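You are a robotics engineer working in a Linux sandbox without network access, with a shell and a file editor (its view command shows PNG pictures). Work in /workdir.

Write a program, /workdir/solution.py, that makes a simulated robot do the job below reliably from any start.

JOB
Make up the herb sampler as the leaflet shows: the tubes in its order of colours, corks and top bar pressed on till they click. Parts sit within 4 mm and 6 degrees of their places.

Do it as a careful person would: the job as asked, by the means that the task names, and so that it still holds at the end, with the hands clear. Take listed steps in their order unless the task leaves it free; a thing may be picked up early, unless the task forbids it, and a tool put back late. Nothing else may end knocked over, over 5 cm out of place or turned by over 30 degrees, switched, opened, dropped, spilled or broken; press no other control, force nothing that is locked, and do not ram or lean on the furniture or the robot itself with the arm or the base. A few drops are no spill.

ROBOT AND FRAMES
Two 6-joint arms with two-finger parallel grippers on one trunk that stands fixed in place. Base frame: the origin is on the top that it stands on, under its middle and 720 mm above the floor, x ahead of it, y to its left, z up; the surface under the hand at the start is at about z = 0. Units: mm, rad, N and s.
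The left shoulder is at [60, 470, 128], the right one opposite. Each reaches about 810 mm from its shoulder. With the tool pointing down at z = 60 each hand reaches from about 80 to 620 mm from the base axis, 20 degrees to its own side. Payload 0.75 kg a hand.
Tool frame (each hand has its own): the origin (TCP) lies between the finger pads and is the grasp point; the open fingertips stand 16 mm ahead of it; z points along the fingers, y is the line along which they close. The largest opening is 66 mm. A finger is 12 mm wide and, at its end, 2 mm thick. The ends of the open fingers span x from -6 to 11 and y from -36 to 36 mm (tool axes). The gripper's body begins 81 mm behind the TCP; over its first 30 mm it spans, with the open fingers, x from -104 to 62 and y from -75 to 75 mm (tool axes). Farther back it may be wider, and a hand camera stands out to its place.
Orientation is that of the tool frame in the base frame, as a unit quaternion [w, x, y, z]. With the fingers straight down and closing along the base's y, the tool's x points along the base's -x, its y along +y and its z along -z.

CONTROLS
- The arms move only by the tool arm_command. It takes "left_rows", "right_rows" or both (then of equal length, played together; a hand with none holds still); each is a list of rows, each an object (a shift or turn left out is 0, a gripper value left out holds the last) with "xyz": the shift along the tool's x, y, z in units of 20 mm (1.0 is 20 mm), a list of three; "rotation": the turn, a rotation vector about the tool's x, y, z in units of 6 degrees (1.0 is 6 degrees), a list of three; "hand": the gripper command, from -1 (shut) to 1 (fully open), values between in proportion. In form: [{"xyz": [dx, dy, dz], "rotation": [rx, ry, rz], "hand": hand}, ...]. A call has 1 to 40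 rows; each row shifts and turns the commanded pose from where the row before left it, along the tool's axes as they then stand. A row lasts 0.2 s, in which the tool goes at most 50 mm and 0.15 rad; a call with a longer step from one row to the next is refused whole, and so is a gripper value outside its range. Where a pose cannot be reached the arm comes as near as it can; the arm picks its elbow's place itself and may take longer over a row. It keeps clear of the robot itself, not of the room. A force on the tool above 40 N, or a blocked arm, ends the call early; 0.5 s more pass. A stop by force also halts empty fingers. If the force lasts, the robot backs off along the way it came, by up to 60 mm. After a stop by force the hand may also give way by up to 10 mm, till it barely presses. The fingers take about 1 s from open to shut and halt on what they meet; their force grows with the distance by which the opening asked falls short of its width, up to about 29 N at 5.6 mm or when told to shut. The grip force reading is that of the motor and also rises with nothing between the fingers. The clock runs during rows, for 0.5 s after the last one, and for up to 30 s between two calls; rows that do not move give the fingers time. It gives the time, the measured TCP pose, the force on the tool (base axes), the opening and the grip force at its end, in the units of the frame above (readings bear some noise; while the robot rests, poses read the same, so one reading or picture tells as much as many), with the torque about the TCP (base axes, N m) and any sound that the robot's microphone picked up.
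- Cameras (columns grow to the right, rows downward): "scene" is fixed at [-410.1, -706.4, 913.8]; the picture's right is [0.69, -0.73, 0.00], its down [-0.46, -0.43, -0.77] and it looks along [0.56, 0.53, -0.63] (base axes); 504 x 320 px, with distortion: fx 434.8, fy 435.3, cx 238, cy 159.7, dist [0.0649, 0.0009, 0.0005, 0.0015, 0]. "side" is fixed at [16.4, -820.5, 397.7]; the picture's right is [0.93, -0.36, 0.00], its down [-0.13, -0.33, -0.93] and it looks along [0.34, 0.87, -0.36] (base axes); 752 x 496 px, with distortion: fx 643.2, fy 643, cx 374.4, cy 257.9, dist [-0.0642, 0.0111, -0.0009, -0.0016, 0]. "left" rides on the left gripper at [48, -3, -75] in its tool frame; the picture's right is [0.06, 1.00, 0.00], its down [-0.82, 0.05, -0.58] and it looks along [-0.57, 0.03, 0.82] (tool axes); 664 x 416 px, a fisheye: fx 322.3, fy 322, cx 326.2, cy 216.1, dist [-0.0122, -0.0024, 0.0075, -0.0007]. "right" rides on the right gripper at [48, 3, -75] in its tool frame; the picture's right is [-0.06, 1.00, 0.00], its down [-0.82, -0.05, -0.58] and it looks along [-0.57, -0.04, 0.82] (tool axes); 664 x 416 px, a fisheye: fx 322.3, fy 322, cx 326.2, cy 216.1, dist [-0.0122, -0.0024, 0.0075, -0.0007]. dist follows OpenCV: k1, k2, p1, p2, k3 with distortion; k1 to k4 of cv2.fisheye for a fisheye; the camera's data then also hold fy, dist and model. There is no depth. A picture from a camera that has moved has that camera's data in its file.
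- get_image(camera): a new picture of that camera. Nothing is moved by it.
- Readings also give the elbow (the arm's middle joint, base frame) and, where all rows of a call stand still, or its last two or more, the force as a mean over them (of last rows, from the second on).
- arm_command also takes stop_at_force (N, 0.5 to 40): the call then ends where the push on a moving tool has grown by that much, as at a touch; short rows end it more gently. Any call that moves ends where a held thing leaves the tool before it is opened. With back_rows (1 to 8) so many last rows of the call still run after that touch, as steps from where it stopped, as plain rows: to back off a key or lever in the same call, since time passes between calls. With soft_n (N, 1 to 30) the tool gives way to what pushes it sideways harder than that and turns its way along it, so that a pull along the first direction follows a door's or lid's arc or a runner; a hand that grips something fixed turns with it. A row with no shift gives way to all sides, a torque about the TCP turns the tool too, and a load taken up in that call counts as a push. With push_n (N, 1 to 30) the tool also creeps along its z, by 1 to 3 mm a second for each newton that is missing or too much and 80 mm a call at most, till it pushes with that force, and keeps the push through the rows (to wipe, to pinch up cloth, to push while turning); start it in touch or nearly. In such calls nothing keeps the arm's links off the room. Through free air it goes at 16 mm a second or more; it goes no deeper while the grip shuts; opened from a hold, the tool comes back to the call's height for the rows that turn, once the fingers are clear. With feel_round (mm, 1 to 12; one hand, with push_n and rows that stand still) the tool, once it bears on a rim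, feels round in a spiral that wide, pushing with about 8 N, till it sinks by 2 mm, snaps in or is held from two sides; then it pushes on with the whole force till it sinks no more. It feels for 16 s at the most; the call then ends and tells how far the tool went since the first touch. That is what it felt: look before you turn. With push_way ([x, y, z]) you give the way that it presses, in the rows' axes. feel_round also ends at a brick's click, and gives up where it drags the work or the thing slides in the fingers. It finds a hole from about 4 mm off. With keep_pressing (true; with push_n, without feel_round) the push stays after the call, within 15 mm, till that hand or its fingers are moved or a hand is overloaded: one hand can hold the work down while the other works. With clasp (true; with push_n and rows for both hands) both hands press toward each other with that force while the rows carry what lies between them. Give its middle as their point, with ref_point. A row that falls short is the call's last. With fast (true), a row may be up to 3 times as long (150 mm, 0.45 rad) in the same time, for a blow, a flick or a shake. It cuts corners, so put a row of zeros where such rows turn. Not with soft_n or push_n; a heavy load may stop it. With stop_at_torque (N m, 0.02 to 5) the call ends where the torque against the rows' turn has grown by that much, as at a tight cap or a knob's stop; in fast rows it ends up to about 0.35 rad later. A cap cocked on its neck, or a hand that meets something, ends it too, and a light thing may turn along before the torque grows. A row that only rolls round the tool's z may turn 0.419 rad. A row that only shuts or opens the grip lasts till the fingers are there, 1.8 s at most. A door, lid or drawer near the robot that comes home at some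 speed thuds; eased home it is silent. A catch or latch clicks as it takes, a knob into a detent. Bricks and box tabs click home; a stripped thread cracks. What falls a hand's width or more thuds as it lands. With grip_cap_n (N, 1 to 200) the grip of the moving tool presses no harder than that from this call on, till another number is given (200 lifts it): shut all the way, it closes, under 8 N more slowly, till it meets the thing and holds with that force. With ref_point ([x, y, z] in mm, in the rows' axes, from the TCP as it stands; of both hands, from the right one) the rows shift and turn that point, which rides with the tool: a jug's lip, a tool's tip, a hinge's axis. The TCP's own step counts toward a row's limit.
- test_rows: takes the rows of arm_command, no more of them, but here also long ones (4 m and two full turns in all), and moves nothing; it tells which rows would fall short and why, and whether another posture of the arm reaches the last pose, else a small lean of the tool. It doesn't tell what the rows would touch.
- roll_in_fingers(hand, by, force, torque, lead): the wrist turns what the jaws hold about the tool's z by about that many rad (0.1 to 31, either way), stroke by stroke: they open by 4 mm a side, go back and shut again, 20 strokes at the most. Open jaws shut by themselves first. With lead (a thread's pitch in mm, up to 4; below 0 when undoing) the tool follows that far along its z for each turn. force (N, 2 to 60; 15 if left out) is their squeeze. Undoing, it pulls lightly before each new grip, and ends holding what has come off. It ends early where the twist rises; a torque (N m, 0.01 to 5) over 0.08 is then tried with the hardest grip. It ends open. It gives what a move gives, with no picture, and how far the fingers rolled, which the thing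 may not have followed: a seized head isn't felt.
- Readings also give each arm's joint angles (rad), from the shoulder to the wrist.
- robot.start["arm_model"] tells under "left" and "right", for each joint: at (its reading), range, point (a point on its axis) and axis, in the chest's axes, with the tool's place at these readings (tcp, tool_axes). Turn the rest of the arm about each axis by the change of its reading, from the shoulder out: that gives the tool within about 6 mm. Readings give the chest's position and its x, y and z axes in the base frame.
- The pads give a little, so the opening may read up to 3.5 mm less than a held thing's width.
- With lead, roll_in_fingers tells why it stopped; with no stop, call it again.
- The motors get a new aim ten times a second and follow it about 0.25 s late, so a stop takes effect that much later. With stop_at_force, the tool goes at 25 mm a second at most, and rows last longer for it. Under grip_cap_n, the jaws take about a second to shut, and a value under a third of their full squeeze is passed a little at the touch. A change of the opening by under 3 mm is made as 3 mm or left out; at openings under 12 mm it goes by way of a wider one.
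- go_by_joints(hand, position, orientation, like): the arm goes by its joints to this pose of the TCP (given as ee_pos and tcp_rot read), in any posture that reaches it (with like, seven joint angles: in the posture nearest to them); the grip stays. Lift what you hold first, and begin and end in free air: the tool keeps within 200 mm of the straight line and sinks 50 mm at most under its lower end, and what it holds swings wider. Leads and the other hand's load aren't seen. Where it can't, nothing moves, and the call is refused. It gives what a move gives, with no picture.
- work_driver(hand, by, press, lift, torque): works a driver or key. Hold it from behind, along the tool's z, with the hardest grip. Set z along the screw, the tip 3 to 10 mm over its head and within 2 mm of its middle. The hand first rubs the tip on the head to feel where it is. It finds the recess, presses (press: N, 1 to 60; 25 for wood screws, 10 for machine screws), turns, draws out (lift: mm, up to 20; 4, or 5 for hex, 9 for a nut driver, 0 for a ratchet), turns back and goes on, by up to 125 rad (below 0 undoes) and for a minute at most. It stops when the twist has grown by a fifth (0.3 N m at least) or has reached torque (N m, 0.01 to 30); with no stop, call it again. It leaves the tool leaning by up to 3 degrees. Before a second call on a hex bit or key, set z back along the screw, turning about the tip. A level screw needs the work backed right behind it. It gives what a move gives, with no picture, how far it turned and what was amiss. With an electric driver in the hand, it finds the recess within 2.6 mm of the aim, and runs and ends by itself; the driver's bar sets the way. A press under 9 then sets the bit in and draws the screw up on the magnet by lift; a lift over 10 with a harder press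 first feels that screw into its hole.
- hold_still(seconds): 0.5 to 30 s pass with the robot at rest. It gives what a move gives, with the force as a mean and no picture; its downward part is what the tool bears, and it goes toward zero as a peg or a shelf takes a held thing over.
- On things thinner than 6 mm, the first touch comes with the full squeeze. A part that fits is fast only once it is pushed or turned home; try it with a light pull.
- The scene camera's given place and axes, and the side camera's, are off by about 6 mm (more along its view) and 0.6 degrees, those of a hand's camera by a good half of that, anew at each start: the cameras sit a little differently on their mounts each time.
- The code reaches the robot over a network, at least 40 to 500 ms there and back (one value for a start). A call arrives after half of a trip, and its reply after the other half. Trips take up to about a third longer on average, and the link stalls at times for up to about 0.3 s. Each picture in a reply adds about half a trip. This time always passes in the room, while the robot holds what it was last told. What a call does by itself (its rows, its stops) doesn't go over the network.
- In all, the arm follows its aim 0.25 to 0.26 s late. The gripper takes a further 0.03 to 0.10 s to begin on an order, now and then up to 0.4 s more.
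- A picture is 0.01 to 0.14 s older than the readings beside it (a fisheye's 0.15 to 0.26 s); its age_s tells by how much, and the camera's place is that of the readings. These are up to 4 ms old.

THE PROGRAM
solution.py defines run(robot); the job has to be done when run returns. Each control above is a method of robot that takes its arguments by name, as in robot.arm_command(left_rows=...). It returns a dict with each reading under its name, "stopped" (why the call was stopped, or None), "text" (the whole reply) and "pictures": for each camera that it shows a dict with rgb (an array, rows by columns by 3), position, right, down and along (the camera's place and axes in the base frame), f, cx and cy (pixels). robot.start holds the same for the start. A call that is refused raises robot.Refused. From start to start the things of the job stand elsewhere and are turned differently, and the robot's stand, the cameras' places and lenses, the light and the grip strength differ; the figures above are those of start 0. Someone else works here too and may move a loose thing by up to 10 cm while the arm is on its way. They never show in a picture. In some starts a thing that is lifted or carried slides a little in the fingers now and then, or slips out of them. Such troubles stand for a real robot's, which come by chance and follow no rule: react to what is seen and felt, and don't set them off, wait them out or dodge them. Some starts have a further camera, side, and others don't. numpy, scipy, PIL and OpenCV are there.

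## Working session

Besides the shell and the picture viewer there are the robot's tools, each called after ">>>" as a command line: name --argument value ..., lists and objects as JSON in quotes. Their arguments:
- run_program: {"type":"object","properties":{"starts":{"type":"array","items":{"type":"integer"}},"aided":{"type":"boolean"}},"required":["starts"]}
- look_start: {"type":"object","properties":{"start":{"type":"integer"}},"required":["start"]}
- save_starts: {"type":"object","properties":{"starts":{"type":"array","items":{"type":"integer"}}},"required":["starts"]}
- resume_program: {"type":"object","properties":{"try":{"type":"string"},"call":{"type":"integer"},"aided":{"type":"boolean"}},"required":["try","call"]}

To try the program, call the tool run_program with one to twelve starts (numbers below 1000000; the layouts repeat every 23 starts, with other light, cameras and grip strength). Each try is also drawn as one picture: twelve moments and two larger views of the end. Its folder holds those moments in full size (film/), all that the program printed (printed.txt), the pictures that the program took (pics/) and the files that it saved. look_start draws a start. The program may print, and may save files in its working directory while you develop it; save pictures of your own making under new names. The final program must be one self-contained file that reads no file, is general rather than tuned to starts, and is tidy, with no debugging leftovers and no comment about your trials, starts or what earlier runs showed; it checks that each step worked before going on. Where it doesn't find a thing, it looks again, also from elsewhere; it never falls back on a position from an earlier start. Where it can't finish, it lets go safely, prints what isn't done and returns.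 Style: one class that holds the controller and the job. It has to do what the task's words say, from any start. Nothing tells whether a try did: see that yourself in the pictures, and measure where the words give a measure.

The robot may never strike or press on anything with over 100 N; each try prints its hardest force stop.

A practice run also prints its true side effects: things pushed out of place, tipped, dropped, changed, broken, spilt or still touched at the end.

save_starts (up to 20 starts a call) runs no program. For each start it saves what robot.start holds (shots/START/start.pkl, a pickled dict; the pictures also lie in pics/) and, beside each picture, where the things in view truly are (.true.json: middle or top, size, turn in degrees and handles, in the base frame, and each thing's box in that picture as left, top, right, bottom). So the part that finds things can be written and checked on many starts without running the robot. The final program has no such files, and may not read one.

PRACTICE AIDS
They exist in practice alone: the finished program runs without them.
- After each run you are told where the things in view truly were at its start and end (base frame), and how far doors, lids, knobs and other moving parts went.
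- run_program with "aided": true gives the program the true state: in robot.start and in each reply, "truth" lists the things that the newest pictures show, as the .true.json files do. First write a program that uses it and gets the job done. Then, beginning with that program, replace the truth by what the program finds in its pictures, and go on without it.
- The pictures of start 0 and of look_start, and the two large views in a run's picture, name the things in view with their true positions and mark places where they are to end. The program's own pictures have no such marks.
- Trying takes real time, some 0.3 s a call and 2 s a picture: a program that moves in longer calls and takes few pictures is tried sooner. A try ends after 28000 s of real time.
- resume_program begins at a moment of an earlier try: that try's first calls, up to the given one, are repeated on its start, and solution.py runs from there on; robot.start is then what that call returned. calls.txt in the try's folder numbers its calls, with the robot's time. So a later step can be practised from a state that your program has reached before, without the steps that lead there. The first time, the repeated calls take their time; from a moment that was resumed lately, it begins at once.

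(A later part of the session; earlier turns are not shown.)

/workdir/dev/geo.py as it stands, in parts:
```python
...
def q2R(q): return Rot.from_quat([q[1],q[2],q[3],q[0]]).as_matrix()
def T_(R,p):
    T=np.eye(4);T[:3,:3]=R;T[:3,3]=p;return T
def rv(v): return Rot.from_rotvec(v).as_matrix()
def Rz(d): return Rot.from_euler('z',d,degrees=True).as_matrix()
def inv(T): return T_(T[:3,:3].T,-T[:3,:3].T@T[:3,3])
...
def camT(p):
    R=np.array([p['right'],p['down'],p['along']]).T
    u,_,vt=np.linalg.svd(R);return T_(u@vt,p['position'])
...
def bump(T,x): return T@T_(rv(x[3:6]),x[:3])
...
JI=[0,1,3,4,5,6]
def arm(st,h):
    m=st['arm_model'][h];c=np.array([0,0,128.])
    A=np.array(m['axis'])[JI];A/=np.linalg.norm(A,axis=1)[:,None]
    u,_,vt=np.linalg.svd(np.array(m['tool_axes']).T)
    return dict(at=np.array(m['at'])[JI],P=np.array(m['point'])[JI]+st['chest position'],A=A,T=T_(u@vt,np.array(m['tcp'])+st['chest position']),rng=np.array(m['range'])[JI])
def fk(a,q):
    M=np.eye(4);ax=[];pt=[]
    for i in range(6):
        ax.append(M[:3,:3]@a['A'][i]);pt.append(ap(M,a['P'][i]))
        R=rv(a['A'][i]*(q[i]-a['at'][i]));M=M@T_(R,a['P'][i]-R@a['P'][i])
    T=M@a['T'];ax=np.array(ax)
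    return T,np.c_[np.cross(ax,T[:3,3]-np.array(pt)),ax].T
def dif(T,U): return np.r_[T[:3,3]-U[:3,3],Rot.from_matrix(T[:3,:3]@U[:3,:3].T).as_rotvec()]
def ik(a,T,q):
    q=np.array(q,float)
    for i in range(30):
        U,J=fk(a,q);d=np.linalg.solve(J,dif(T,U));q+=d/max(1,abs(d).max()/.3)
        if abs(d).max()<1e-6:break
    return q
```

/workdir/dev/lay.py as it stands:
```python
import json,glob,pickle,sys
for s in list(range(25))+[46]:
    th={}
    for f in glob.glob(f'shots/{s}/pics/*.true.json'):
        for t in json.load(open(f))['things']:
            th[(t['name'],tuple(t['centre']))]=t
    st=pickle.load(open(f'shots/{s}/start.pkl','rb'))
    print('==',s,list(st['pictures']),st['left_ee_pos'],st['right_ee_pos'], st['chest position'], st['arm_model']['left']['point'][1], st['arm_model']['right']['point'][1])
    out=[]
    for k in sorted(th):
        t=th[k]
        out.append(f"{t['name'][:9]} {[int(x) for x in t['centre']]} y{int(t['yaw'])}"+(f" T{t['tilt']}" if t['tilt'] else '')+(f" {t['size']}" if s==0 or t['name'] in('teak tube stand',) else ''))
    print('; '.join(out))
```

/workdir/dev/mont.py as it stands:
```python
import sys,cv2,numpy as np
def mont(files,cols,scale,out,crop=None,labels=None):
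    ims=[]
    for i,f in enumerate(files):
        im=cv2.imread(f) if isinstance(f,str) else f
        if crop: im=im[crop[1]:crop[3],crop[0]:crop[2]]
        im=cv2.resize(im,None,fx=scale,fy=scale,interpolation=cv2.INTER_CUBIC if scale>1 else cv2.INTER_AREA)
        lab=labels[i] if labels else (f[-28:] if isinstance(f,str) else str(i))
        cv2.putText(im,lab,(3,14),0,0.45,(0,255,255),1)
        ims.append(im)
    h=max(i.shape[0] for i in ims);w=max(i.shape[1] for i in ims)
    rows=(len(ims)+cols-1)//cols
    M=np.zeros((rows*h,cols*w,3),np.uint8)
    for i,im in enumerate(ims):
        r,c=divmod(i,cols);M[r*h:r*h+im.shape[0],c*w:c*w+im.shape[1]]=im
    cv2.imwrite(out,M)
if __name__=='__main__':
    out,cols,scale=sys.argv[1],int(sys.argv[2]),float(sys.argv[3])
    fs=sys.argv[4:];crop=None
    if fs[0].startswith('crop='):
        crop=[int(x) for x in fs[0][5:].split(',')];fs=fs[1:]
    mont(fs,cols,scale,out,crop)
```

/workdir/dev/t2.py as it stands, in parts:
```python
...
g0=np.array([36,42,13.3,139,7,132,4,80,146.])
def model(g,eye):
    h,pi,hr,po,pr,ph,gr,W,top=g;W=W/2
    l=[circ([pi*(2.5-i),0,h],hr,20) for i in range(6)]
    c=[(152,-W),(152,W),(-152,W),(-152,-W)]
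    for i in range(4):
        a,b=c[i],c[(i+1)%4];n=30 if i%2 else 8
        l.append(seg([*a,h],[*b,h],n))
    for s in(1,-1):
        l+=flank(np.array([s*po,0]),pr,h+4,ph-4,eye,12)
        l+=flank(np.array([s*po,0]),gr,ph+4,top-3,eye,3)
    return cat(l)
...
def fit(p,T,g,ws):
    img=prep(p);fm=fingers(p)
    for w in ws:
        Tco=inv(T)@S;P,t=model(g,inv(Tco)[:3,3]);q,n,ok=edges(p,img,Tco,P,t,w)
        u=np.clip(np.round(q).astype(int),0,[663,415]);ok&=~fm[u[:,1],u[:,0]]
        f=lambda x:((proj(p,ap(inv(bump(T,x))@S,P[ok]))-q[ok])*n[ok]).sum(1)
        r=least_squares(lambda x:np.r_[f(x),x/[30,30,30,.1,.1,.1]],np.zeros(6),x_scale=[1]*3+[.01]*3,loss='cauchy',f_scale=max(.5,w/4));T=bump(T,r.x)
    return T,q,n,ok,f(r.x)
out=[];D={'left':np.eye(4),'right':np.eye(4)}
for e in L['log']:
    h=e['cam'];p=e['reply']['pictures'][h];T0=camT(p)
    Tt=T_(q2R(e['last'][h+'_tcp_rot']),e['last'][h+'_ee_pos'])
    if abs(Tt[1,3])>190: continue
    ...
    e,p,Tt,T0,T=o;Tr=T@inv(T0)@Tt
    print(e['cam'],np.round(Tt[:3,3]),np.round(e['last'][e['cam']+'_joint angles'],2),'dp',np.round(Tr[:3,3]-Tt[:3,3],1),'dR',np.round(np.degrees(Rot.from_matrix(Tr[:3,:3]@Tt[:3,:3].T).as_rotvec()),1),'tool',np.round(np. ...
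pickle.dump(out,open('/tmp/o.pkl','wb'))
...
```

>>> run_program --starts '[3,5,7,13]'

```text
start 3: the program ran to its end; ended at 171 s after 120 calls; force stops 0; side effects: none; picture: runs/006_start3/film.png
truly, at the start (base frame, mm): teak tube stand middle [334.0, 14.0, 73.0], turned -87.0 degrees; moringa tube middle [350.0, 377.0, 61.0], turned -90.0 degrees; roselle tube middle [290.0, 377.0, 61.0], turned -90.0 degrees; lemongrass tube middle [350.0, 261.0, 61.0], turned -90.0 degrees; blue pea tube middle [290.0, 319.0, 61.0], turned -90.0 degrees; turmeric tube middle [290.0, 261.0, 61.0], turned -90.0 degrees; basil tube middle [350.0, 319.0, 61.0], turned -90.0 degrees; cork middle [294.0, -189.0, 18.0], turned 22.0 degrees; cork middle [340.0, -263.0, 18.0], turned -68.0 degrees; cork middle [313.0, -329.0, 18.0], turned -135.0 degrees; cork middle [365.0, -197.0, 18.0], turned 89.0 degrees; cork middle [408.0, -281.0, 12.0], turned 60.0 degrees; cork middle [378.0, -354.0, 13.0], turned -22.0 degrees; top bar middle [441.0, 43.0, 8.0], turned -89.0 degrees; small parts board middle [333.0, -252.0, 3.0], turned -91.0 degrees; filling block middle [320.0, 319.0, 13.0], turned -90.0 degrees
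truly, at the end (base frame, mm): teak tube stand middle [334.0, 14.0, 73.0], turned -87.0 degrees; moringa tube middle [350.0, 377.0, 61.0], turned -90.0 degrees; roselle tube middle [290.0, 377.0, 61.0], turned -90.0 degrees; lemongrass tube middle [350.0, 261.0, 61.0], turned -90.0 degrees; blue pea tube middle [290.0, 319.0, 61.0], turned -90.0 degrees; turmeric tube middle [290.0, 261.0, 61.0], turned -90.0 degrees; basil tube middle [350.0, 319.0, 61.0], turned -90.0 degrees; cork middle [294.0, -189.0, 18.0], turned 22.0 degrees; cork middle [340.0, -263.0, 18.0], turned -68.0 degrees; cork middle [313.0, -329.0, 18.0], turned -135.0 degrees; cork middle [365.0, -197.0, 18.0], turned 89.0 degrees; cork middle [408.0, -281.0, 12.0], turned 60.0 degrees; cork middle [378.0, -354.0, 13.0], turned -22.0 degrees; top bar middle [441.0, 43.0, 8.0], turned -89.0 degrees; small parts board middle [333.0, -252.0, 3.0], turned -91.0 degrees; filling block middle [320.0, 319.0, 13.0], turned -90.0 degrees
 1.13, 0.2, 1.34, -0.64] [-1.3, -46.1, 4.4, 3.6, -7.6, 0.3]
right cmd [330  40 210] err [ 1.8 -0.4 -2.9] [-0.7  0.2 -0.2] F [0.4, 0.9, 4.3] op 65.9 None [] t135.8 1.8s
E right pose [0.97, 0.44, 1.14, 0.37, 1.08, -0.69] [1.3, -9.5, 10.1, 8.2, -10.4, -7.5]
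right cmd [330 -50 200] err [-0.5 -1.9 -8.4] [-0.6  0.6 -0.2] F [-10.5, -16.6, -7.0] op 65.9 None [] t138.2 2.2s
E right pose [1.0, 0.53, 0.93, 0.0, 1.7, -0.57] [2.4, 1.1, -30.1, -3.0, 15.3, -0.8]
right cmd [330 -50 200] err [-0.1 -0.3 -7.2] [-0.7  0.5  0.3] F [-3.0, -4.9, -0.9] op 65.9 None [] t142.1 3.1s
E right pose [1.0, 0.54, 0.91, 0.0, 1.71, 0.99] [0.2, -8.0, -10.8, -0.2, 4.4, 6.2]
right cmd [330 -50 200] err [-0.5  0.5 -7.6] [-0.6  0.5  0.3] F [2.7, 3.6, 4.0] op 65.9 None [] t145.9 4.4s
E right pose [1.0, 0.54, 0.91, 0.0, 1.71, 2.56] [-1.0, -9.7, -9.2, -1.0, 4.9, 4.5]
right cmd [330 -50 200] err [-0.6  0.2 -8. ] [-0.9  0.6 -0.3] F [-6.2, -7.5, -2.8] op 65.9 None [] t149.8 4.5s
E right pose [1.0, 0.54, 0.91, 0.0, 1.71, 1.01] [-1.3, -12.6, -5.7, 0.2, -0.5, -7.3]
right cmd [250 -50 210] err [  1.5   3.  -18.5] [-2.3  0.8 -0.2] F [5.2, 14.1, 2.8] op 65.9 None [] t151.8 2.3s
E right pose [1.29, 0.31, 1.31, -0.33, 1.47, 1.31] [2.0, -43.7, 5.4, -1.8, -4.1, 0.4]
right cmd [250 -50 200] err [  0.1   2.1 -18. ] [-2.5  1.1 -0. ] F [5.9, 13.0, 3.1] op 65.9 None [] t154.1 2.6s
E right pose [1.08, 0.18, 1.52, 0.17, 1.18, 1.04] [-4.5, -42.1, 6.1, 7.1, -10.2, -8.3]
right cmd [ 220 -100  170] err [ 0.9  1.5 -8.2] [-1.   0.5 -0.2] F [3.0, 3.5, 0.1] op 65.9 None [] t156.1 1.6s
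E right pose [1.16, 0.18, 1.56, 0.0, 1.42, 1.16] [0.7, -23.1, 3.8, -0.2, -0.4, -3.3]
right cmd [ 300 -250  230] err [ 2.   1.9 -8.6] [-1.   0.9 -0.1] F [7.1, 5.1, 1.5] op 65.9 None [] t158.9 3.3s
E right pose [0.57, -0.22, 1.87, 0.3, 1.33, 0.53] [-5.8, -24.6, -1.2, 6.9, 4.7, -6.5]
right cmd [ 300 -300  250] err [-1.  -0.9 -7.7] [-0.7  0.9 -0.5] F [-4.0, -4.4, -5.7] op 65.9 None [] t162.0 3.5s
E right pose [0.62, -0.21, 1.75, -0.0, 1.62, -0.42] [0.5, -7.8, -18.2, 0.1, 5.8, -8.4]
right cmd [ 300 -300  250] err [-1.1 -1.  -7.2] [-0.7  0.9 -0.1] F [-2.6, -1.4, -4.0] op 42.9 None [] t163.8 2.0s
right cmd [ 300 -300  250] err [-0.9 -1.2 -6.6] [-0.7  0.9 -0.1] F [-2.6, -2.2, -3.7] op 25.0 None [] t165.5 1.4s
right cmd [ 300 -300  250] err [-0.8 -1.1 -6.2] [-0.7  0.9 -0.1] F [-2.7, -1.7, -3.5] op 0.0 None [] t167.5 1.7s
right cmd [ 300 -300  250] err [-0.8 -1.2 -6.5] [-0.7  0.9 -0.1] F [2.0, 2.1, 2.5] op 65.9 None [] t170.6 2.5s
real 236.03350615501404

start 5: the program ran to its end; ended at 176 s after 120 calls; force stops 0; side effects: none; picture: runs/006_start5/film.png
truly, at the start (base frame, mm): teak tube stand middle [329.0, 44.0, 73.0], turned -102.0 degrees; moringa tube middle [365.0, 409.0, 61.0], turned -71.0 degrees; roselle tube middle [308.0, 390.0, 61.0], turned -71.0 degrees; lemongrass tube middle [402.0, 299.0, 61.0], turned -71.0 degrees; blue pea tube middle [327.0, 335.0, 61.0], turned -71.0 degrees; turmeric tube middle [345.0, 280.0, 61.0], turned -71.0 degrees; basil tube middle [384.0, 354.0, 61.0], turned -71.0 degrees; cork middle [326.0, -238.0, 18.0], turned -174.0 degrees; cork middle [426.0, -195.0, 14.0], turned 94.0 degrees; cork middle [372.0, -259.0, 18.0], turned 165.0 degrees; cork middle [367.0, -145.0, 13.0], turned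 175.0 degrees; cork middle [293.0, -142.0, 13.0], turned 5.0 degrees; cork middle [379.0, -349.0, 13.0], turned -6.0 degrees; top bar middle [447.0, 20.0, 8.0], turned -86.0 degrees; small parts board middle [347.0, -248.0, 3.0], turned -93.0 degrees; filling block middle [355.0, 344.0, 13.0], turned -71.0 degrees
truly, at the end (base frame, mm): teak tube stand middle [329.0, 44.0, 73.0], turned -102.0 degrees; moringa tube middle [365.0, 409.0, 61.0], turned -71.0 degrees; roselle tube middle [308.0, 390.0, 61.0], turned -71.0 degrees; lemongrass tube middle [402.0, 299.0, 61.0], turned -71.0 degrees; blue pea tube middle [327.0, 335.0, 61.0], turned -71.0 degrees; turmeric tube middle [345.0, 280.0, 61.0], turned -71.0 degrees; basil tube middle [384.0, 354.0, 61.0], turned -71.0 degrees; cork middle [326.0, -238.0, 18.0], turned -174.0 degrees; cork middle [426.0, -195.0, 14.0], turned 94.0 degrees; cork middle [372.0, -259.0, 18.0], turned 165.0 degrees; cork middle [367.0, -145.0, 13.0], turned 175.0 degrees; cork middle [293.0, -142.0, 13.0], turned 5.0 degrees; cork middle [379.0, -349.0, 13.0], turned -6.0 degrees; top bar middle [447.0, 20.0, 8.0], turned -86.0 degrees; small parts board middle [347.0, -248.0, 3.0], turned -93.0 degrees; filling block middle [355.0, 344.0, 13.0], turned -71.0 degrees
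 0.43, 1.13, 0.2, 1.34, -0.63] [-1.1, -48.1, 4.1, 5.8, -7.4, -3.8]
right cmd [330  40 210] err [ 1.7 -2.5 -5.2] [-0.8  0.2 -0.2] F [2.0, 2.6, 2.9] op 66.0 None [] t140.1 2.4s
E right pose [0.97, 0.43, 1.16, 0.37, 1.07, -0.7] [3.8, -3.7, -6.3, 4.7, -3.3, -0.8]
right cmd [330 -50 200] err [ 0.1 -0.9 -5.5] [-0.5  0.3 -0.2] F [-8.3, -14.0, -6.2] op 66.0 None [] t142.7 2.3s
E right pose [1.0, 0.53, 0.91, -0.0, 1.71, -0.57] [1.2, -2.9, -13.6, -0.2, 6.3, -1.6]
right cmd [330 -50 200] err [-0.4 -0.4 -7.8] [-0.8  0.7  0.3] F [-8.5, -12.1, -6.0] op 66.0 None [] t146.7 4.2s
E right pose [1.0, 0.54, 0.91, 0.0, 1.71, 0.99] [0.7, -10.2, -9.2, -2.5, 1.1, 6.4]
right cmd [330 -50 200] err [ 0.1  0.2 -6.8] [-0.6  0.5  0.1] F [2.7, 4.9, 4.5] op 66.0 None [] t150.6 3.1s
E right pose [1.0, 0.54, 0.91, 0.0, 1.71, 2.57] [0.4, -10.5, -5.2, -1.0, 1.6, 1.6]
right cmd [330 -50 200] err [-0.4 -0.2 -7.5] [-0.8  0.7 -0.2] F [-2.3, -1.9, 0.2] op 66.0 None [] t154.6 5.0s
E right pose [1.0, 0.54, 0.91, 0.0, 1.71, 1.0] [0.6, -11.2, -6.5, -2.6, -0.6, -3.8]
right cmd [250 -50 210] err [  1.3   2.9 -19.6] [-2.3  1.1  0.1] F [4.7, 14.0, 3.1] op 66.0 None [] t156.8 2.4s
E right pose [1.28, 0.31, 1.31, -0.33, 1.47, 1.3] [4.1, -43.9, 3.3, -7.7, -2.1, 6.3]
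right cmd [250 -50 200] err [ -0.4   1.9 -18.4] [-2.2  1.   0.1] F [6.0, 12.5, 2.3] op 66.0 None [] t159.1 2.4s
E right pose [1.08, 0.18, 1.53, 0.18, 1.17, 1.03] [-3.9, -37.8, -2.4, 3.0, -1.2, -3.5]
right cmd [ 220 -100  170] err [ 2.2  2.3 -4.1] [-0.3  0.2  0.1] F [2.1, 2.6, 1.2] op 66.0 None [] t161.3 2.3s
E right pose [1.16, 0.18, 1.55, 0.0, 1.42, 1.16] [3.3, -16.7, 8.9, -1.3, 0.6, 5.5]
right cmd [ 300 -250  230] err [ 0.4  2.1 -8.9] [-0.9  1.2 -0. ] F [8.0, 6.5, 2.2] op 66.0 None [] t164.3 3.3s
E right pose [0.57, -0.22, 1.88, 0.3, 1.33, 0.53] [-6.9, -22.2, -5.1, 3.2, 3.9, -6.8]
right cmd [ 300 -300  250] err [-1.1 -0.3 -6.9] [-0.5  1.1 -0.3] F [-1.6, -2.8, -4.4] op 66.0 None [] t167.4 3.5s
E right pose [0.61, -0.2, 1.74, 0.0, 1.62, -0.43] [1.4, -9.7, -13.6, -4.0, 1.6, -3.2]
right cmd [ 300 -300  250] err [-1.1  0.  -6.5] [-0.5  1.1 -0.3] F [-2.4, -1.3, -4.2] op 43.0 None [] t169.6 2.5s
right cmd [ 300 -300  250] err [-1.2 -0.1 -6. ] [-0.5  1.1 -0.3] F [-2.7, -1.9, -4.3] op 25.0 None [] t171.4 1.7s
right cmd [ 300 -300  250] err [-1.1 -0.1 -5.7] [-0.5  1.  -0.3] F [-0.4, -0.6, -2.8] op 0.0 None [] t173.3 1.9s
right cmd [ 300 -300  250] err [-1.1 -0.1 -5.7] [-0.4  1.  -0.3] F [0.8, 0.1, 0.0] op 66.0 None [] t175.7 2.4s
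real 248.4684681892395

start 7: the program ran to its end; ended at 182 s after 120 calls; force stops 0; side effects: none; picture: runs/006_start7/film.png
truly, at the start (base frame, mm): teak tube stand middle [328.0, -20.0, 73.0], turned -90.0 degrees; moringa tube middle [378.0, 326.0, 61.0], turned -101.0 degrees; roselle tube middle [319.0, 337.0, 61.0], turned -101.0 degrees; lemongrass tube middle [355.0, 212.0, 61.0], turned -101.0 degrees; blue pea tube middle [308.0, 281.0, 61.0], turned -101.0 degrees; turmeric tube middle [296.0, 224.0, 61.0], turned -101.0 degrees; basil tube middle [366.0, 269.0, 61.0], turned -101.0 degrees; cork middle [315.0, -205.0, 13.0], turned -57.0 degrees; cork middle [308.0, -300.0, 18.0], turned 90.0 degrees; cork middle [272.0, -380.0, 12.0], turned 28.0 degrees; cork middle [368.0, -244.0, 18.0], turned 90.0 degrees; cork middle [369.0, -291.0, 18.0], turned 14.0 degrees; cork middle [364.0, -346.0, 18.0], turned 14.0 degrees; top bar middle [443.0, -10.0, 8.0], turned -76.0 degrees; small parts board middle [338.0, -300.0, 3.0], turned -90.0 degrees; filling block middle [337.0, 275.0, 13.0], turned -101.0 degrees
truly, at the end (base frame, mm): teak tube stand middle [328.0, -20.0, 73.0], turned -90.0 degrees; moringa tube middle [378.0, 326.0, 61.0], turned -101.0 degrees; roselle tube middle [319.0, 337.0, 61.0], turned -101.0 degrees; lemongrass tube middle [355.0, 212.0, 61.0], turned -101.0 degrees; blue pea tube middle [308.0, 281.0, 61.0], turned -101.0 degrees; turmeric tube middle [296.0, 224.0, 61.0], turned -101.0 degrees; basil tube middle [366.0, 269.0, 61.0], turned -101.0 degrees; cork middle [315.0, -205.0, 13.0], turned -57.0 degrees; cork middle [308.0, -300.0, 18.0], turned 90.0 degrees; cork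 middle [272.0, -380.0, 12.0], turned 28.0 degrees; cork middle [368.0, -244.0, 18.0], turned 90.0 degrees; cork middle [369.0, -291.0, 18.0], turned 14.0 degrees; cork middle [364.0, -346.0, 18.0], turned 14.0 degrees; top bar middle [443.0, -10.0, 8.0], turned -76.0 degrees; small parts board middle [338.0, -300.0, 3.0], turned -90.0 degrees; filling block middle [337.0, 275.0, 13.0], turned -101.0 degrees
[0.96, 0.43, 1.14, 0.2, 1.34, -0.63] [-0.0, -43.9, 3.4, 1.4, -10.4, -1.4]
right cmd [330  40 210] err [ 2.5 -0.4 -4.8] [-0.7  0.3 -0.1] F [-0.1, 0.2, 2.6] op 66.0 None [] t144.6 2.2s
E right pose [0.97, 0.44, 1.14, 0.37, 1.08, -0.7] [3.4, -12.8, 9.2, 3.9, -9.6, -1.8]
right cmd [330 -50 200] err [ 1.  -1.1 -6. ] [-0.6  0.6 -0.2] F [-8.8, -15.1, -6.3] op 66.0 None [] t147.3 2.8s
E right pose [1.0, 0.54, 0.91, 0.0, 1.72, -0.57] [4.2, -9.6, -4.1, -3.4, -1.9, 0.9]
right cmd [330 -50 200] err [ 0.7 -0.4 -7.4] [-0.7  0.5  0. ] F [3.1, 2.8, 2.7] op 66.0 None [] t151.4 4.4s
E right pose [1.0, 0.54, 0.91, 0.0, 1.71, 1.0] [1.7, -9.6, -8.8, -0.2, 4.0, 1.7]
right cmd [330 -50 200] err [ 0.2 -0.7 -8.8] [-0.9  0.6 -0.2] F [-1.2, -2.5, 0.9] op 66.0 None [] t155.4 4.7s
E right pose [1.0, 0.54, 0.92, 0.0, 1.71, 2.57] [1.1, -10.1, -12.6, 0.1, 4.3, -1.8]
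right cmd [330 -50 200] err [ 0.4 -0.7 -8.4] [-0.9  0.5 -0.3] F [2.4, 3.8, 3.7] op 66.0 None [] t159.5 4.7s
E right pose [1.0, 0.54, 0.91, -0.0, 1.71, 1.0] [0.7, -10.3, -11.0, 1.9, 3.5, -5.1]
right cmd [250 -50 210] err [  1.6   3.1 -20.3] [-2.2  1.  -0. ] F [5.2, 14.4, 3.9] op 66.0 None [] t161.8 2.4s
E right pose [1.28, 0.31, 1.31, -0.33, 1.46, 1.31] [4.0, -43.6, 0.2, -6.2, 2.7, 2.8]
right cmd [250 -50 200] err [ -0.2   1.8 -19. ] [-2.1  1.1  0.1] F [4.7, 8.7, 1.9] op 66.0 None [] t164.3 2.2s
E right pose [1.08, 0.18, 1.53, 0.18, 1.17, 1.03] [-2.0, -37.7, -4.9, -0.6, 1.6, -0.2]
right cmd [ 220 -100  170] err [ 1.7  1.2 -6.6] [-0.6  0.3  0.1] F [2.4, 3.9, 1.2] op 66.0 None [] t166.5 1.8s
E right pose [1.16, 0.18, 1.56, 0.0, 1.42, 1.16] [3.4, -17.0, 0.9, -1.5, 4.5, 5.7]
right cmd [ 300 -250  230] err [ 2.1  3.2 -8.7] [-1.   1.2 -0. ] F [7.6, 5.8, 2.7] op 66.0 None [] t169.6 3.6s
E right pose [0.57, -0.22, 1.87, 0.3, 1.33, 0.53] [-7.9, -29.4, 3.0, 5.2, 2.4, -8.5]
right cmd [ 300 -300  250] err [-0.8  0.1 -6.9] [-0.8  1.1 -0.5] F [-3.4, -3.2, -5.7] op 66.0 None [] t172.8 3.1s
E right pose [0.62, -0.2, 1.74, 0.0, 1.62, -0.42] [-1.6, -12.8, -10.5, -0.4, -0.7, -10.5]
right cmd [ 300 -300  250] err [-0.6  0.6 -6.6] [-0.8  0.9 -0.3] F [0.6, 0.4, -0.7] op 42.9 None [] t174.9 1.8s
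right cmd [ 300 -300  250] err [-0.5  0.8 -6.4] [-0.6  0.8  0.2] F [-0.7, 0.5, -2.3] op 24.9 None [] t176.7 1.4s
right cmd [ 300 -300  250] err [-0.5  0.8 -6.2] [-0.7  0.9  0.2] F [-1.0, 0.9, -1.5] op 0.0 None [] t178.8 2.1s
right cmd [ 300 -300  250] err [-0.2  0.6 -5.9] [-0.5  0.9  0.2] F [-0.2, 1.1, -0.7] op 66.0 None [] t181.3 2.0s
real 250.547753572464

start 13: the program ran to its end; ended at 193 s after 120 calls; force stops 0; side effects: none; picture: runs/006_start13/film.png
truly, at the start (base frame, mm): teak tube stand middle [330.0, -3.0, 73.0], turned -89.0 degrees; moringa tube middle [403.0, 326.0, 61.0], turned -90.0 degrees; roselle tube middle [343.0, 326.0, 61.0], turned -90.0 degrees; lemongrass tube middle [404.0, 210.0, 61.0], turned -90.0 degrees; blue pea tube middle [344.0, 268.0, 61.0], turned -90.0 degrees; turmeric tube middle [344.0, 210.0, 61.0], turned -90.0 degrees; basil tube middle [404.0, 268.0, 61.0], turned -90.0 degrees; cork middle [322.0, -231.0, 18.0], turned -139.0 degrees; cork middle [269.0, -343.0, 12.0], turned -176.0 degrees; cork middle [319.0, -399.0, 13.0], turned -156.0 degrees; cork middle [368.0, -244.0, 18.0], turned 90.0 degrees; cork middle [368.0, -300.0, 18.0], turned 90.0 degrees; cork middle [368.0, -356.0, 18.0], turned 90.0 degrees; top bar middle [446.0, -15.0, 8.0], turned -97.0 degrees; small parts board middle [338.0, -300.0, 3.0], turned -90.0 degrees; filling block middle [374.0, 268.0, 13.0], turned -90.0 degrees
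truly, at the end (base frame, mm): teak tube stand middle [330.0, -3.0, 73.0], turned -89.0 degrees; moringa tube middle [403.0, 326.0, 61.0], turned -90.0 degrees; roselle tube middle [343.0, 326.0, 61.0], turned -90.0 degrees; lemongrass tube middle [404.0, 210.0, 61.0], turned -90.0 degrees; blue pea tube middle [344.0, 268.0, 61.0], turned -90.0 degrees; turmeric tube middle [344.0, 210.0, 61.0], turned -90.0 degrees; basil tube middle [404.0, 268.0, 61.0], turned -90.0 degrees; cork middle [322.0, -231.0, 18.0], turned -139.0 degrees; cork middle [269.0, -343.0, 12.0], turned -176.0 degrees; cork middle [319.0, -399.0, 13.0], turned -156.0 degrees; cork middle [368.0, -244.0, 18.0], turned 90.0 degrees; cork middle [368.0, -300.0, 18.0], turned 90.0 degrees; cork middle [368.0, -356.0, 18.0], turned 90.0 degrees; top bar middle [446.0, -15.0, 8.0], turned -97.0 degrees; small parts board middle [338.0, -300.0, 3.0], turned -90.0 degrees; filling block middle [374.0, 268.0, 13.0], turned -90.0 degrees
 1.13, 0.2, 1.34, -0.63] [-2.1, -45.6, 5.6, 6.5, -7.5, -2.4]
right cmd [330  40 210] err [ 3.6 -0.8 -5.6] [-0.9  0.1 -0.1] F [0.6, 1.9, 3.9] op 66.0 None [] t153.2 2.2s
E right pose [0.97, 0.44, 1.14, 0.37, 1.08, -0.7] [4.4, -14.7, 10.7, 7.7, -10.5, -0.5]
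right cmd [330 -50 200] err [ 0.7 -1.3 -6. ] [-0.6  0.3  0. ] F [-6.6, -9.7, -4.0] op 66.0 None [] t156.1 2.8s
E right pose [1.0, 0.53, 0.91, -0.0, 1.71, -0.57] [2.0, -4.9, -12.0, 1.4, 4.3, 2.2]
right cmd [330 -50 200] err [ 0.  -0.4 -7. ] [-0.9  0.3  0.2] F [-6.3, -11.7, -4.7] op 66.0 None [] t160.4 4.7s
E right pose [1.0, 0.54, 0.91, -0.0, 1.71, 1.0] [-1.0, -10.2, -6.4, 3.7, -0.0, 3.5]
right cmd [330 -50 200] err [ 0.   0.  -7.2] [-1.1  0.4  0.2] F [1.8, 2.5, 3.7] op 66.0 None [] t164.6 3.1s
E right pose [1.0, 0.54, 0.9, -0.0, 1.72, 2.57] [-1.6, -14.3, -0.2, 4.0, -4.8, 1.8]
right cmd [330 -50 200] err [ 0.  -0.3 -8.3] [-1.   0.5 -0.2] F [3.8, 4.5, 5.3] op 66.0 None [] t168.9 4.4s
E right pose [1.0, 0.54, 0.91, -0.0, 1.71, 1.0] [-0.9, -12.6, -6.9, 3.0, -0.0, -4.5]
right cmd [250 -50 210] err [  0.9   2.3 -17.5] [-2.3  1.1 -0.1] F [4.5, 13.4, 2.1] op 66.0 None [] t171.4 2.2s
E right pose [1.29, 0.31, 1.31, -0.33, 1.47, 1.3] [3.6, -41.3, 6.4, -7.8, -8.0, 5.7]
right cmd [250 -50 200] err [ -0.4   1.4 -17.6] [-2.2  1.3 -0. ] F [5.2, 9.9, 1.5] op 66.0 None [] t174.1 1.9s
E right pose [1.08, 0.18, 1.53, 0.18, 1.18, 1.03] [-1.7, -37.1, -0.7, -0.8, -5.8, -2.9]
right cmd [ 220 -100  170] err [ 1.6  2.7 -5.7] [-0.3  0.2 -0.2] F [2.5, 2.8, 1.0] op 66.0 None [] t176.5 2.5s
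E right pose [1.16, 0.18, 1.56, 0.0, 1.42, 1.16] [1.6, -17.9, 5.3, -1.3, 5.6, -2.2]
right cmd [ 300 -250  230] err [ 2.   1.1 -8.7] [-0.9  0.9  0. ] F [7.6, 5.7, 1.7] op 66.0 None [] t179.8 2.7s
E right pose [0.57, -0.22, 1.87, 0.3, 1.33, 0.52] [-2.3, -22.8, -3.8, 4.4, 5.1, -0.3]
right cmd [ 300 -300  250] err [-0.2 -0.1 -6.9] [-0.6  0.8 -0.5] F [-1.4, -3.2, -4.8] op 66.0 None [] t183.3 3.5s
E right pose [0.62, -0.2, 1.74, -0.0, 1.62, -0.42] [-0.3, -10.1, -13.1, 0.2, 5.1, -9.2]
right cmd [ 300 -300  250] err [-0.3 -0.4 -6.4] [-0.8  0.9 -0.3] F [-1.6, -3.0, -4.1] op 43.0 None [] t185.5 2.0s
right cmd [ 300 -300  250] err [-0.7 -0.1 -6.3] [-0.8  1.  -0.3] F [-1.9, -2.6, -5.3] op 25.1 None [] t187.6 1.9s
right cmd [ 300 -300  250] err [-0.6  0.1 -5.8] [-0.7  0.9 -0.3] F [-2.9, -0.3, -3.8] op 0.0 None [] t189.7 1.2s
right cmd [ 300 -300  250] err [-0.2 -0.4 -5.1] [-0.6  0.8 -0.3] F [-0.2, -1.1, -2.7] op 65.5 None [] t192.3 1.9s
real 254.2712380886078
```

```bash
cd /workdir; ls runs; grep -h real runs/*/printed.txt
```

```text
002_start1
004_start3
005_start3
006_start13
006_start3
006_start5
006_start7
real 254.2712380886078
real 236.03350615501404
real 248.4684681892395
real 250.547753572464
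```

```bash
cd /workdir
grep -h "^E" runs/006_start3/printed.txt | grep -v pose | cut -c1-120;  grep -h "^E left" runs/006_start13/printed.txt | cut -c1-120
```

```text
E left gbj 4.1 [0.48, -0.14, 1.88, -0.0, 1.43, 0.48] [-6.1, -29.4, 5.4, 3.1, -4.6, -4.6]
E left held [0.48, -0.14, 1.89, -0.0, 1.43, 0.48] [-3.3, -27.7, 0.5, 3.1, -1.5, -1.8]
E left d1 [0.51, -0.18, 1.92, 0.03, 1.45, 0.5] [1.9, -30.1, 5.3, 2.4, 1.3, 3.9]
E left d-1 [0.45, -0.13, 1.86, -0.03, 1.4, 0.45] [-1.6, -3.9, -11.2, -2.9, -5.7, -4.1]
E left d1 [0.5, -0.18, 1.93, 0.03, 1.45, 0.5] [4.8, -26.8, -3.4, -0.9, 8.5, 9.5]
E left gbj 12.3 [0.82, 0.13, 1.52, 0.0, 1.51, 0.81] [3.2, -1.0, -15.4, -0.5, -0.5, 5.2]
E left held [0.82, 0.13, 1.52, -0.0, 1.51, 0.82] [1.3, -2.3, -14.0, 0.9, 0.8, 3.2]
E left d1 [0.85, 0.12, 1.55, 0.03, 1.53, 0.85] [4.2, -33.1, -0.2, 3.7, 5.4, 3.9]
E left d-1 [0.79, 0.17, 1.48, -0.03, 1.48, 0.79] [-2.1, -3.0, -15.2, -3.0, -2.1, -0.4]
E left d1 [0.85, 0.12, 1.55, 0.03, 1.53, 0.85] [2.8, -33.8, -0.9, 2.3, 8.4, 2.7]
E left gbj 21.3 [1.02, 0.54, 0.93, 0.01, 1.69, 1.02] [4.2, -5.6, -13.9, -4.3, -4.2, 5.8]
E left held [1.02, 0.54, 0.93, 0.0, 1.68, 1.02] [3.0, -5.9, -14.0, -3.0, 1.7, 2.7]
E left d1 [1.06, 0.54, 0.97, 0.02, 1.71, 1.05] [-0.7, -41.9, -6.8, 6.9, 1.4, 0.9]
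E left d-1 [1.0, 0.59, 0.88, -0.02, 1.66, 1.0] [-1.7, -12.2, -2.4, -6.5, -7.4, -1.4]
E left d1 [1.05, 0.54, 0.97, 0.03, 1.7, 1.05] [4.3, -42.4, -6.9, 2.2, 10.7, 1.5]
E right gbj 88.8 [0.47, -0.17, 1.88, 0.0, 1.43, 0.47] [4.7, 1.8, 4.5, -4.6, -10.8, 5.3]
E right held [0.47, -0.17, 1.89, 0.01, 1.43, 0.47] [4.9, -1.3, 3.0, -5.5, -7.9, 5.6]
E right d1 [0.51, -0.18, 1.93, 0.03, 1.45, 0.5] [1.3, -28.4, 2.5, 4.9, -1.2, 2.9]
E right d-1 [0.45, -0.13, 1.86, -0.03, 1.4, 0.46] [-6.7, -0.5, -13.8, -0.1, -5.7, -11.6]
E right d1 [0.51, -0.18, 1.93, 0.03, 1.45, 0.51] [1.3, -27.9, 0.4, 0.5, 5.0, 1.6]
E right gbj 97.0 [0.82, 0.13, 1.52, 0.01, 1.5, 0.82] [4.6, 0.4, -18.3, -4.7, 5.3, 2.9]
E right held [0.82, 0.13, 1.52, 0.01, 1.51, 0.82] [4.2, -3.6, -11.7, -4.6, 2.7, 4.5]
E right d1 [0.85, 0.12, 1.54, 0.03, 1.54, 0.85] [4.0, -36.2, 1.0, 0.7, 4.6, 3.9]
E right d-1 [0.79, 0.17, 1.48, -0.03, 1.48, 0.79] [-2.8, -4.0, -14.1, -3.0, -5.1, -5.0]
E right d1 [0.85, 0.12, 1.54, 0.03, 1.53, 0.85] [-0.4, -36.9, 0.4, 3.4, 8.8, -2.6]
E right gbj 106.0 [1.02, 0.54, 0.93, 0.01, 1.69, 1.02] [5.3, -5.0, -14.5, -6.3, -0.8, 8.6]
E right held [1.02, 0.54, 0.93, 0.01, 1.68, 1.02] [4.7, -4.7, -14.2, -5.7, 1.4, 8.1]
E right d1 [1.05, 0.54, 0.97, 0.03, 1.7, 1.06] [3.2, -40.3, -11.6, 4.8, 12.5, 0.7]
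E right d-1 [1.0, 0.58, 0.89, -0.03, 1.66, 1.0] [-1.7, -7.0, -14.8, -4.3, -3.6, -1.3]
E right d1 [1.05, 0.54, 0.96, 0.03, 1.71, 1.05] [4.2, -46.9, 3.1, -0.6, 5.8, 0.9]
E left gbj 4.0 [0.48, -0.14, 1.89, 0.0, 1.43, 0.48] [-1.9, -31.1, 3.7, -0.5, -3.9, -1.8]
E left held [0.48, -0.14, 1.89, 0.0, 1.43, 0.48] [-0.9, -29.8, 0.5, -1.4, -3.8, -0.7]
E left d1 [0.5, -0.19, 1.93, 0.03, 1.45, 0.5] [3.8, -25.4, 0.1, 1.0, 7.2, 8.0]
E left d-1 [0.45, -0.13, 1.86, -0.03, 1.4, 0.45] [-0.2, -3.7, -10.4, -1.1, -3.0, -3.0]
E left d1 [0.51, -0.19, 1.93, 0.03, 1.45, 0.5] [1.6, -23.9, 1.3, 2.6, 3.6, 5.6]
E left gbj 13.1 [0.82, 0.13, 1.52, 0.01, 1.51, 0.82] [6.0, -3.5, -12.5, -4.8, -2.2, 4.3]
E left held [0.82, 0.13, 1.52, 0.0, 1.51, 0.82] [4.5, -3.6, -12.1, -3.4, -1.2, 2.8]
E left d1 [0.85, 0.12, 1.55, 0.03, 1.53, 0.85] [3.4, -35.2, -1.6, 0.6, 6.3, 3.4]
E left d-1 [0.79, 0.17, 1.48, -0.03, 1.49, 0.79] [-2.4, -4.1, -9.7, -1.6, -10.8, -4.6]
E left d1 [0.85, 0.12, 1.55, 0.03, 1.54, 0.85] [3.9, -34.8, -0.8, 0.7, 5.1, 3.8]
E left gbj 23.0 [1.02, 0.54, 0.93, 0.0, 1.69, 1.02] [2.7, -6.3, -11.2, -0.2, -1.3, 6.7]
E left held [1.03, 0.54, 0.93, -0.0, 1.69, 1.02] [1.3, -8.3, -7.2, 1.5, -2.3, 5.5]
E left d1 [1.06, 0.53, 0.97, 0.03, 1.71, 1.06] [1.4, -37.5, -10.6, 4.8, 8.7, 0.8]
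E left d-1 [1.0, 0.59, 0.88, -0.03, 1.66, 1.0] [-4.1, -15.6, 4.2, 0.3, -6.4, -1.1]
E left d1 [1.05, 0.55, 0.95, 0.03, 1.72, 1.05] [2.8, -51.1, 9.5, 0.7, -2.5, 5.6]
E left pose [1.02, 0.19, 1.27, 0.0, 1.72, 1.02] [-3.3, -40.8, 5.2, -3.4, 2.9, 0.3]
E left pose [0.93, 0.32, 1.24, 0.0, 1.6, 0.92] [-0.0, -5.5, -8.3, -2.8, -5.9, 3.9]
E left pose [0.93, 0.32, 1.24, 0.0, 1.59, 1.71] [0.7, -7.8, -7.4, -1.8, -1.8, 3.9]
E left pose [0.93, 0.33, 1.25, 0.0, 1.58, 0.14] [0.3, -8.3, -11.6, -0.9, 6.5, 0.8]
E left pose [0.93, 0.33, 1.24, 0.0, 1.59, -0.64] [0.8, -10.4, -8.7, -2.3, 3.3, -4.9]
E left pose [0.79, 0.11, 1.5, -0.0, 1.57, -0.78] [-2.9, -35.0, 2.7, -0.1, -3.7, -2.9]
E left pose [1.0, 0.53, 0.91, -0.0, 1.71, -0.57] [1.8, -2.9, -11.1, 1.0, -0.6, 1.9]
E left pose [0.96, 0.43, 1.13, 0.2, 1.34, -0.63] [-2.8, -48.0, 7.0, 6.3, -8.3, -3.1]
E left pose [0.97, 0.43, 1.16, 0.37, 1.08, -0.69] [2.8, -2.5, -6.5, 9.2, -7.5, -9.9]
E left pose [1.0, 0.53, 0.92, 0.0, 1.71, -0.57] [1.5, 0.3, -15.6, -0.6, 3.2, -1.5]
E left pose [1.0, 0.53, 0.91, 0.0, 1.71, 0.99] [1.0, -3.4, -12.2, -1.3, 2.8, 6.9]
E left pose [1.0, 0.54, 0.91, 0.0, 1.71, 2.56] [1.2, -9.9, -7.2, -1.0, 3.0, 6.7]
E left pose [1.0, 0.54, 0.91, 0.0, 1.71, 1.0] [1.2, -8.8, -10.2, -1.4, 6.2, -5.0]
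E left pose [1.28, 0.31, 1.32, -0.33, 1.46, 1.3] [4.3, -37.5, -4.2, -3.0, 4.3, 4.8]
E left pose [1.08, 0.18, 1.53, 0.18, 1.17, 1.03] [-0.7, -39.3, -0.2, 2.8, -2.0, -4.4]
E left pose [1.16, 0.18, 1.56, 0.0, 1.42, 1.16] [2.5, -22.6, 5.9, -1.0, -1.2, 2.7]
E left pose [0.58, -0.22, 1.87, 0.29, 1.34, 0.54] [-13.7, -23.3, -2.3, 11.1, 3.2, -17.3]
E left pose [0.61, -0.2, 1.74, -0.0, 1.62, -0.43] [2.7, -9.1, -13.4, 0.5, 6.4, -1.8]
```

```bash
cd /workdir; cat > dev/t5.py <<'E'
from geo import *
import sys
src=open('t2.py').read()
g0=np.array([36,42,12.85,139,7,132,3.9,80,146.])
exec(src[src.index('def model'):src.index('out=[];D')])
res={}
for s in(3,5,7,13):
    L=pickle.load(open(f'../runs/006_start{s}/log.pkl','rb'))
    t=[t for t in json.load(open(f'../shots/{s}/pics/000_scene.true.json'))['things'] if 'teak' in t['name']][0]
    S=T_(Rz(t['yaw']),[*t['centre'][:2],0])
    for h in('left','right'):
        Tt=T_(q2R(L['start'][h+'_tcp_rot']),L['start'][h+'_ee_pos']);M=inv(Tt)@camT(L['start']['pictures'][h])
        dR=np.eye(3);dp=np.zeros(3);rng=np.random.default_rng(0);out=[]
        for e in L['log']:
            if e['cam']!=h or e['tag']:continue
            p=e['reply']['pictures'][h];T0=camT(p);best=None
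            for k in range(40):
                T=T0.copy();T[:3,:3]=rv(np.radians(rng.normal(0,(1.5 if out else 3)*(k>0),3)))@dR@T[:3,:3];T[:3,3]+=dp+rng.normal(0,4*(k>0),3)
                try:r=fit(p,T,g0,[14,9,5,3,2])
                except Exception: continue
                sc=(abs(r[4])<.6).sum()
                if best is None or sc>best[0]: best=(sc,r)
                if sc>.8*len(r[4]) and k>2: break
            good=best[0]>.7*len(best[1][4]) and best[0]>50
            T=best[1][0]
            if good: dR=T[:3,:3]@T0[:3,:3].T;dp=T[:3,3]-T0[:3,3];out.append((T0@inv(M),T,np.array(e['last'][h+'_joint angles'])[JI],best[0],p))
        res[s,h]=(arm(L['start'],h),M,out,S,[e['reply']['pictures'][h] for e in L['log'] if e['cam']==h and e['tag']]);print(s,h,len(out),np.round(M[:3,3],1))
pickle.dump(res,open('/tmp/cal.pkl','wb'))
E
cd dev; time python3 t5.py
cat > t6.py <<'E'
from geo import *
res=pickle.load(open('/tmp/cal.pkl','rb'))
for k,(a,M,out,S,_) in res.items():
    Q=[ik(a,o[0],o[2]) for o in out]
    def F(x):
        r=[]
        for q,o in zip(Q,out):
            T=T_(Rz(x[14]),[x[12],x[13],0])@fk(a,q+x[:6])[0];Tm=o[1]@inv(bump(M,x[6:12]))
            d=dif(Tm,T);d[3:]=T[:3,:3].T@d[3:];r.append(d*[1,1,1,57.3,57.3,57.3])
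        return np.array(r)
    r=least_squares(lambda x:np.r_[(F(x)*[1,1,1,3,3,.7]).ravel(),x/[.05,.05,.05,.05,.05,.05,4,4,4,.006,.006,.006,3,3,.5]],np.zeros(15),loss='soft_l1')
    x=r.x;print(k,'dq',np.degrees(x[:6]).round(1),'mount',x[6:9].round(1),np.degrees(x[9:12]).round(1),x[12:].round(1),'rms',F(x).std(0).round(2))
    if k[0]==5:
        for q,o,f in zip(Q,out,F(x)): print('   ',q.round(2),o[3],f.round(1))
E
python3 t6.py
```

```text
3 left 16 [ 49.1  -3.2 -73.9]
3 right 16 [ 47.9   3.  -74.4]
5 left 15 [ 47.6  -2.3 -74.2]
5 right 13 [ 47.7   2.8 -74.5]
7 left 18 [ 47.4  -3.6 -74.2]
7 right 17 [ 47.8   2.2 -74.6]
13 left 13 [ 47.2  -2.3 -73.8]
13 right 16 [ 47.5   3.1 -74.4]
(3, 'left') dq [-0.6 -0.   0.7  1.9 -0.8  3.9] mount [-1.1  0.9  7.8] [ 0.  -0.2 -0.2] [ 1.1  3.8 -0.1] rms [0.52 0.62 0.87 0.15 0.24 0.1 ]
(3, 'right') dq [ 0.6  0.1  0.8 -0.9 -1.5  0.7] mount [-0.3  0.5 -6.3] [-0.   0.3  0.2] [-0.5 -0.7 -0.1] rms [1.08 0.94 1.48 0.42 0.23 0.32]
(5, 'left') dq [ 0.  -0.1  0.9 -0.7 -0.5 -0. ] mount [-0.6  1.4  1.6] [-0.5  0.3  0.2] [-0.2 -2.3 -0. ] rms [0.73 0.39 0.61 0.16 0.16 0.13]
    [1.02 0.18 1.27 0.   1.72 1.02] 199 [-2.1 -0.  -0.  -0.1 -0.2 -0.1]
    [0.93 0.33 1.24 0.   1.6  0.93] 197 [-0.4  0.1  0.   0.1 -0.2 -0. ]
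    [0.93 0.33 1.24 0.   1.59 1.71] 120 [ 0.5 -0.2  0.7 -0.1  0.1 -0. ]
    [0.93 0.33 1.25 0.   1.59 0.15] 122 [-0.7 -1.2  0.1 -0.4  0.  -0.3]
    [ 0.93  0.32  1.25 -0.    1.59 -0.64] 180 [-0.2 -0.3 -0.2 -0.1 -0.1 -0. ]
    [ 0.79  0.11  1.51 -0.    1.56 -0.78] 184 [ 1.  -0.1  0.2  0.3 -0.1  0.1]
    [ 1.    0.53  0.92 -0.    1.71 -0.57] 154 [-0.2 -0.1  0.2  0.   0.1 -0. ]
    [ 0.96  0.42  1.15  0.2   1.34 -0.63] 107 [ 0.4 -0.   0.9 -0.   0.1  0. ]
    [ 1.    0.53  0.93  0.    1.7  -0.57] 153 [-0.1  0.1  0.3 -0.   0.1 -0. ]
    [1.   0.53 0.92 0.   1.71 0.99] 217 [ 0.5  0.3 -0.1  0.   0.1  0.1]
    [1.   0.54 0.91 0.   1.71 2.56] 149 [ 0.4  0.3  0.3 -0.2 -0.   0. ]
    [1.   0.54 0.91 0.   1.71 1.  ] 218 [0.5 0.4 0.1 0.  0.1 0.1]
    [ 1.29  0.31  1.31 -0.33  1.47  1.3 ] 189 [-0.2  0.4 -0.7 -0.2  0.  -0.2]
    [1.08 0.18 1.52 0.17 1.18 1.03] 123 [-0.9  0.  -1.6  0.2 -0.5  0.3]
    [1.16 0.18 1.56 0.   1.41 1.15] 117 [ 0.4 -0.2 -1.1  0.1 -0.  -0. ]
(5, 'right') dq [ 0.6  0.1  0.6  0.1 -2.6 -1.5] mount [1.2 0.5 3. ] [-0.   0.1  0. ] [-1.3 -2.8 -0.4] rms [0.36 1.72 1.18 0.52 0.46 0.1 ]
    [0.93 0.31 1.26 0.   1.58 0.93] 182 [0.4 0.1 0.8 0.1 0.  0. ]
    [ 0.93  0.32  1.25 -0.    1.59  1.71] 60 [-0.2 -6.1 -2.2 -1.9  1.3 -0. ]
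    [0.93 0.32 1.25 0.   1.59 0.14] 109 [ 0.2  0.5 -0.6 -0.  -0.   0.1]
    [ 0.93  0.32  1.25  0.    1.58 -0.64] 182 [-0.8  0.7  0.1  0.2  0.2  0.1]
    [ 0.99  0.53  0.91  0.    1.71 -0.57] 184 [ 0.1 -0.5 -0.1 -0.  -0.1 -0. ]
    [ 0.96  0.43  1.13  0.2   1.34 -0.63] 148 [ 0.3  0.5  0.3 -0.   0.2 -0.2]
    [ 0.97  0.43  1.16  0.37  1.07 -0.7 ] 90 [-0.4 -0.7  0.3  0.1 -0.1 -0.3]
    [ 1.    0.53  0.91 -0.    1.71 -0.57] 182 [ 0.3 -0.6 -0.4 -0.1 -0.1 -0. ]
    [1.   0.54 0.91 0.   1.71 0.99] 202 [-0.4 -0.  -0.2  0.1 -0.2  0.1]
    [ 1.    0.54  0.9  -0.    1.71  2.57] 98 [ 0.2  0.7 -0.2 -0.  -0.4 -0. ]
    [1.   0.54 0.91 0.   1.71 1.  ] 196 [-0.2  0.1 -0.3  0.1 -0.3  0.1]
    [1.16 0.18 1.55 0.   1.42 1.16] 74 [ 0.4 -0.5  3.5 -0.   0.9  0. ]
    [ 0.57 -0.23  1.88  0.3   1.33  0.53] 184 [-0.2  0.7  0.3 -0.1 -0.  -0.1]
(7, 'left') dq [ 0.1 -0.4  1.1 -0.8 -0.3 -3.6] mount [0.1 3.5 4.3] [-0.2 -0.2 -0.1] [ 0.6  0.2 -0.1] rms [0.94 0.51 1.09 0.2  0.34 0.15]
(7, 'right') dq [ 0.1  0.4  0.7 -0.6 -0.2  0.6] mount [2.5 0.4 3.6] [-0.4  0.1  0.1] [-0.2  1.  -0. ] rms [1.45 0.95 1.16 0.45 0.33 0.15]
(13, 'left') dq [-0.4 -0.1  0.7 -0.1  1.3 -0.1] mount [ 1.   1.8 -3.8] [ 0.3 -0.1 -0.1] [ 0.9 -0.6 -0.2] rms [0.81 0.23 0.57 0.21 0.21 0.08]
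(13, 'right') dq [-0.7 -0.2  0.7  2.1  0.5 -1.8] mount [-0.  -2.2 -7.9] [-0.6  0.2  0.1] [ 1.8 -3.1  0.3] rms [0.76 0.39 0.73 0.2  0.21 0.12]
real	2m55.541s
user	2m50.592s
sys	0m5.040s
```

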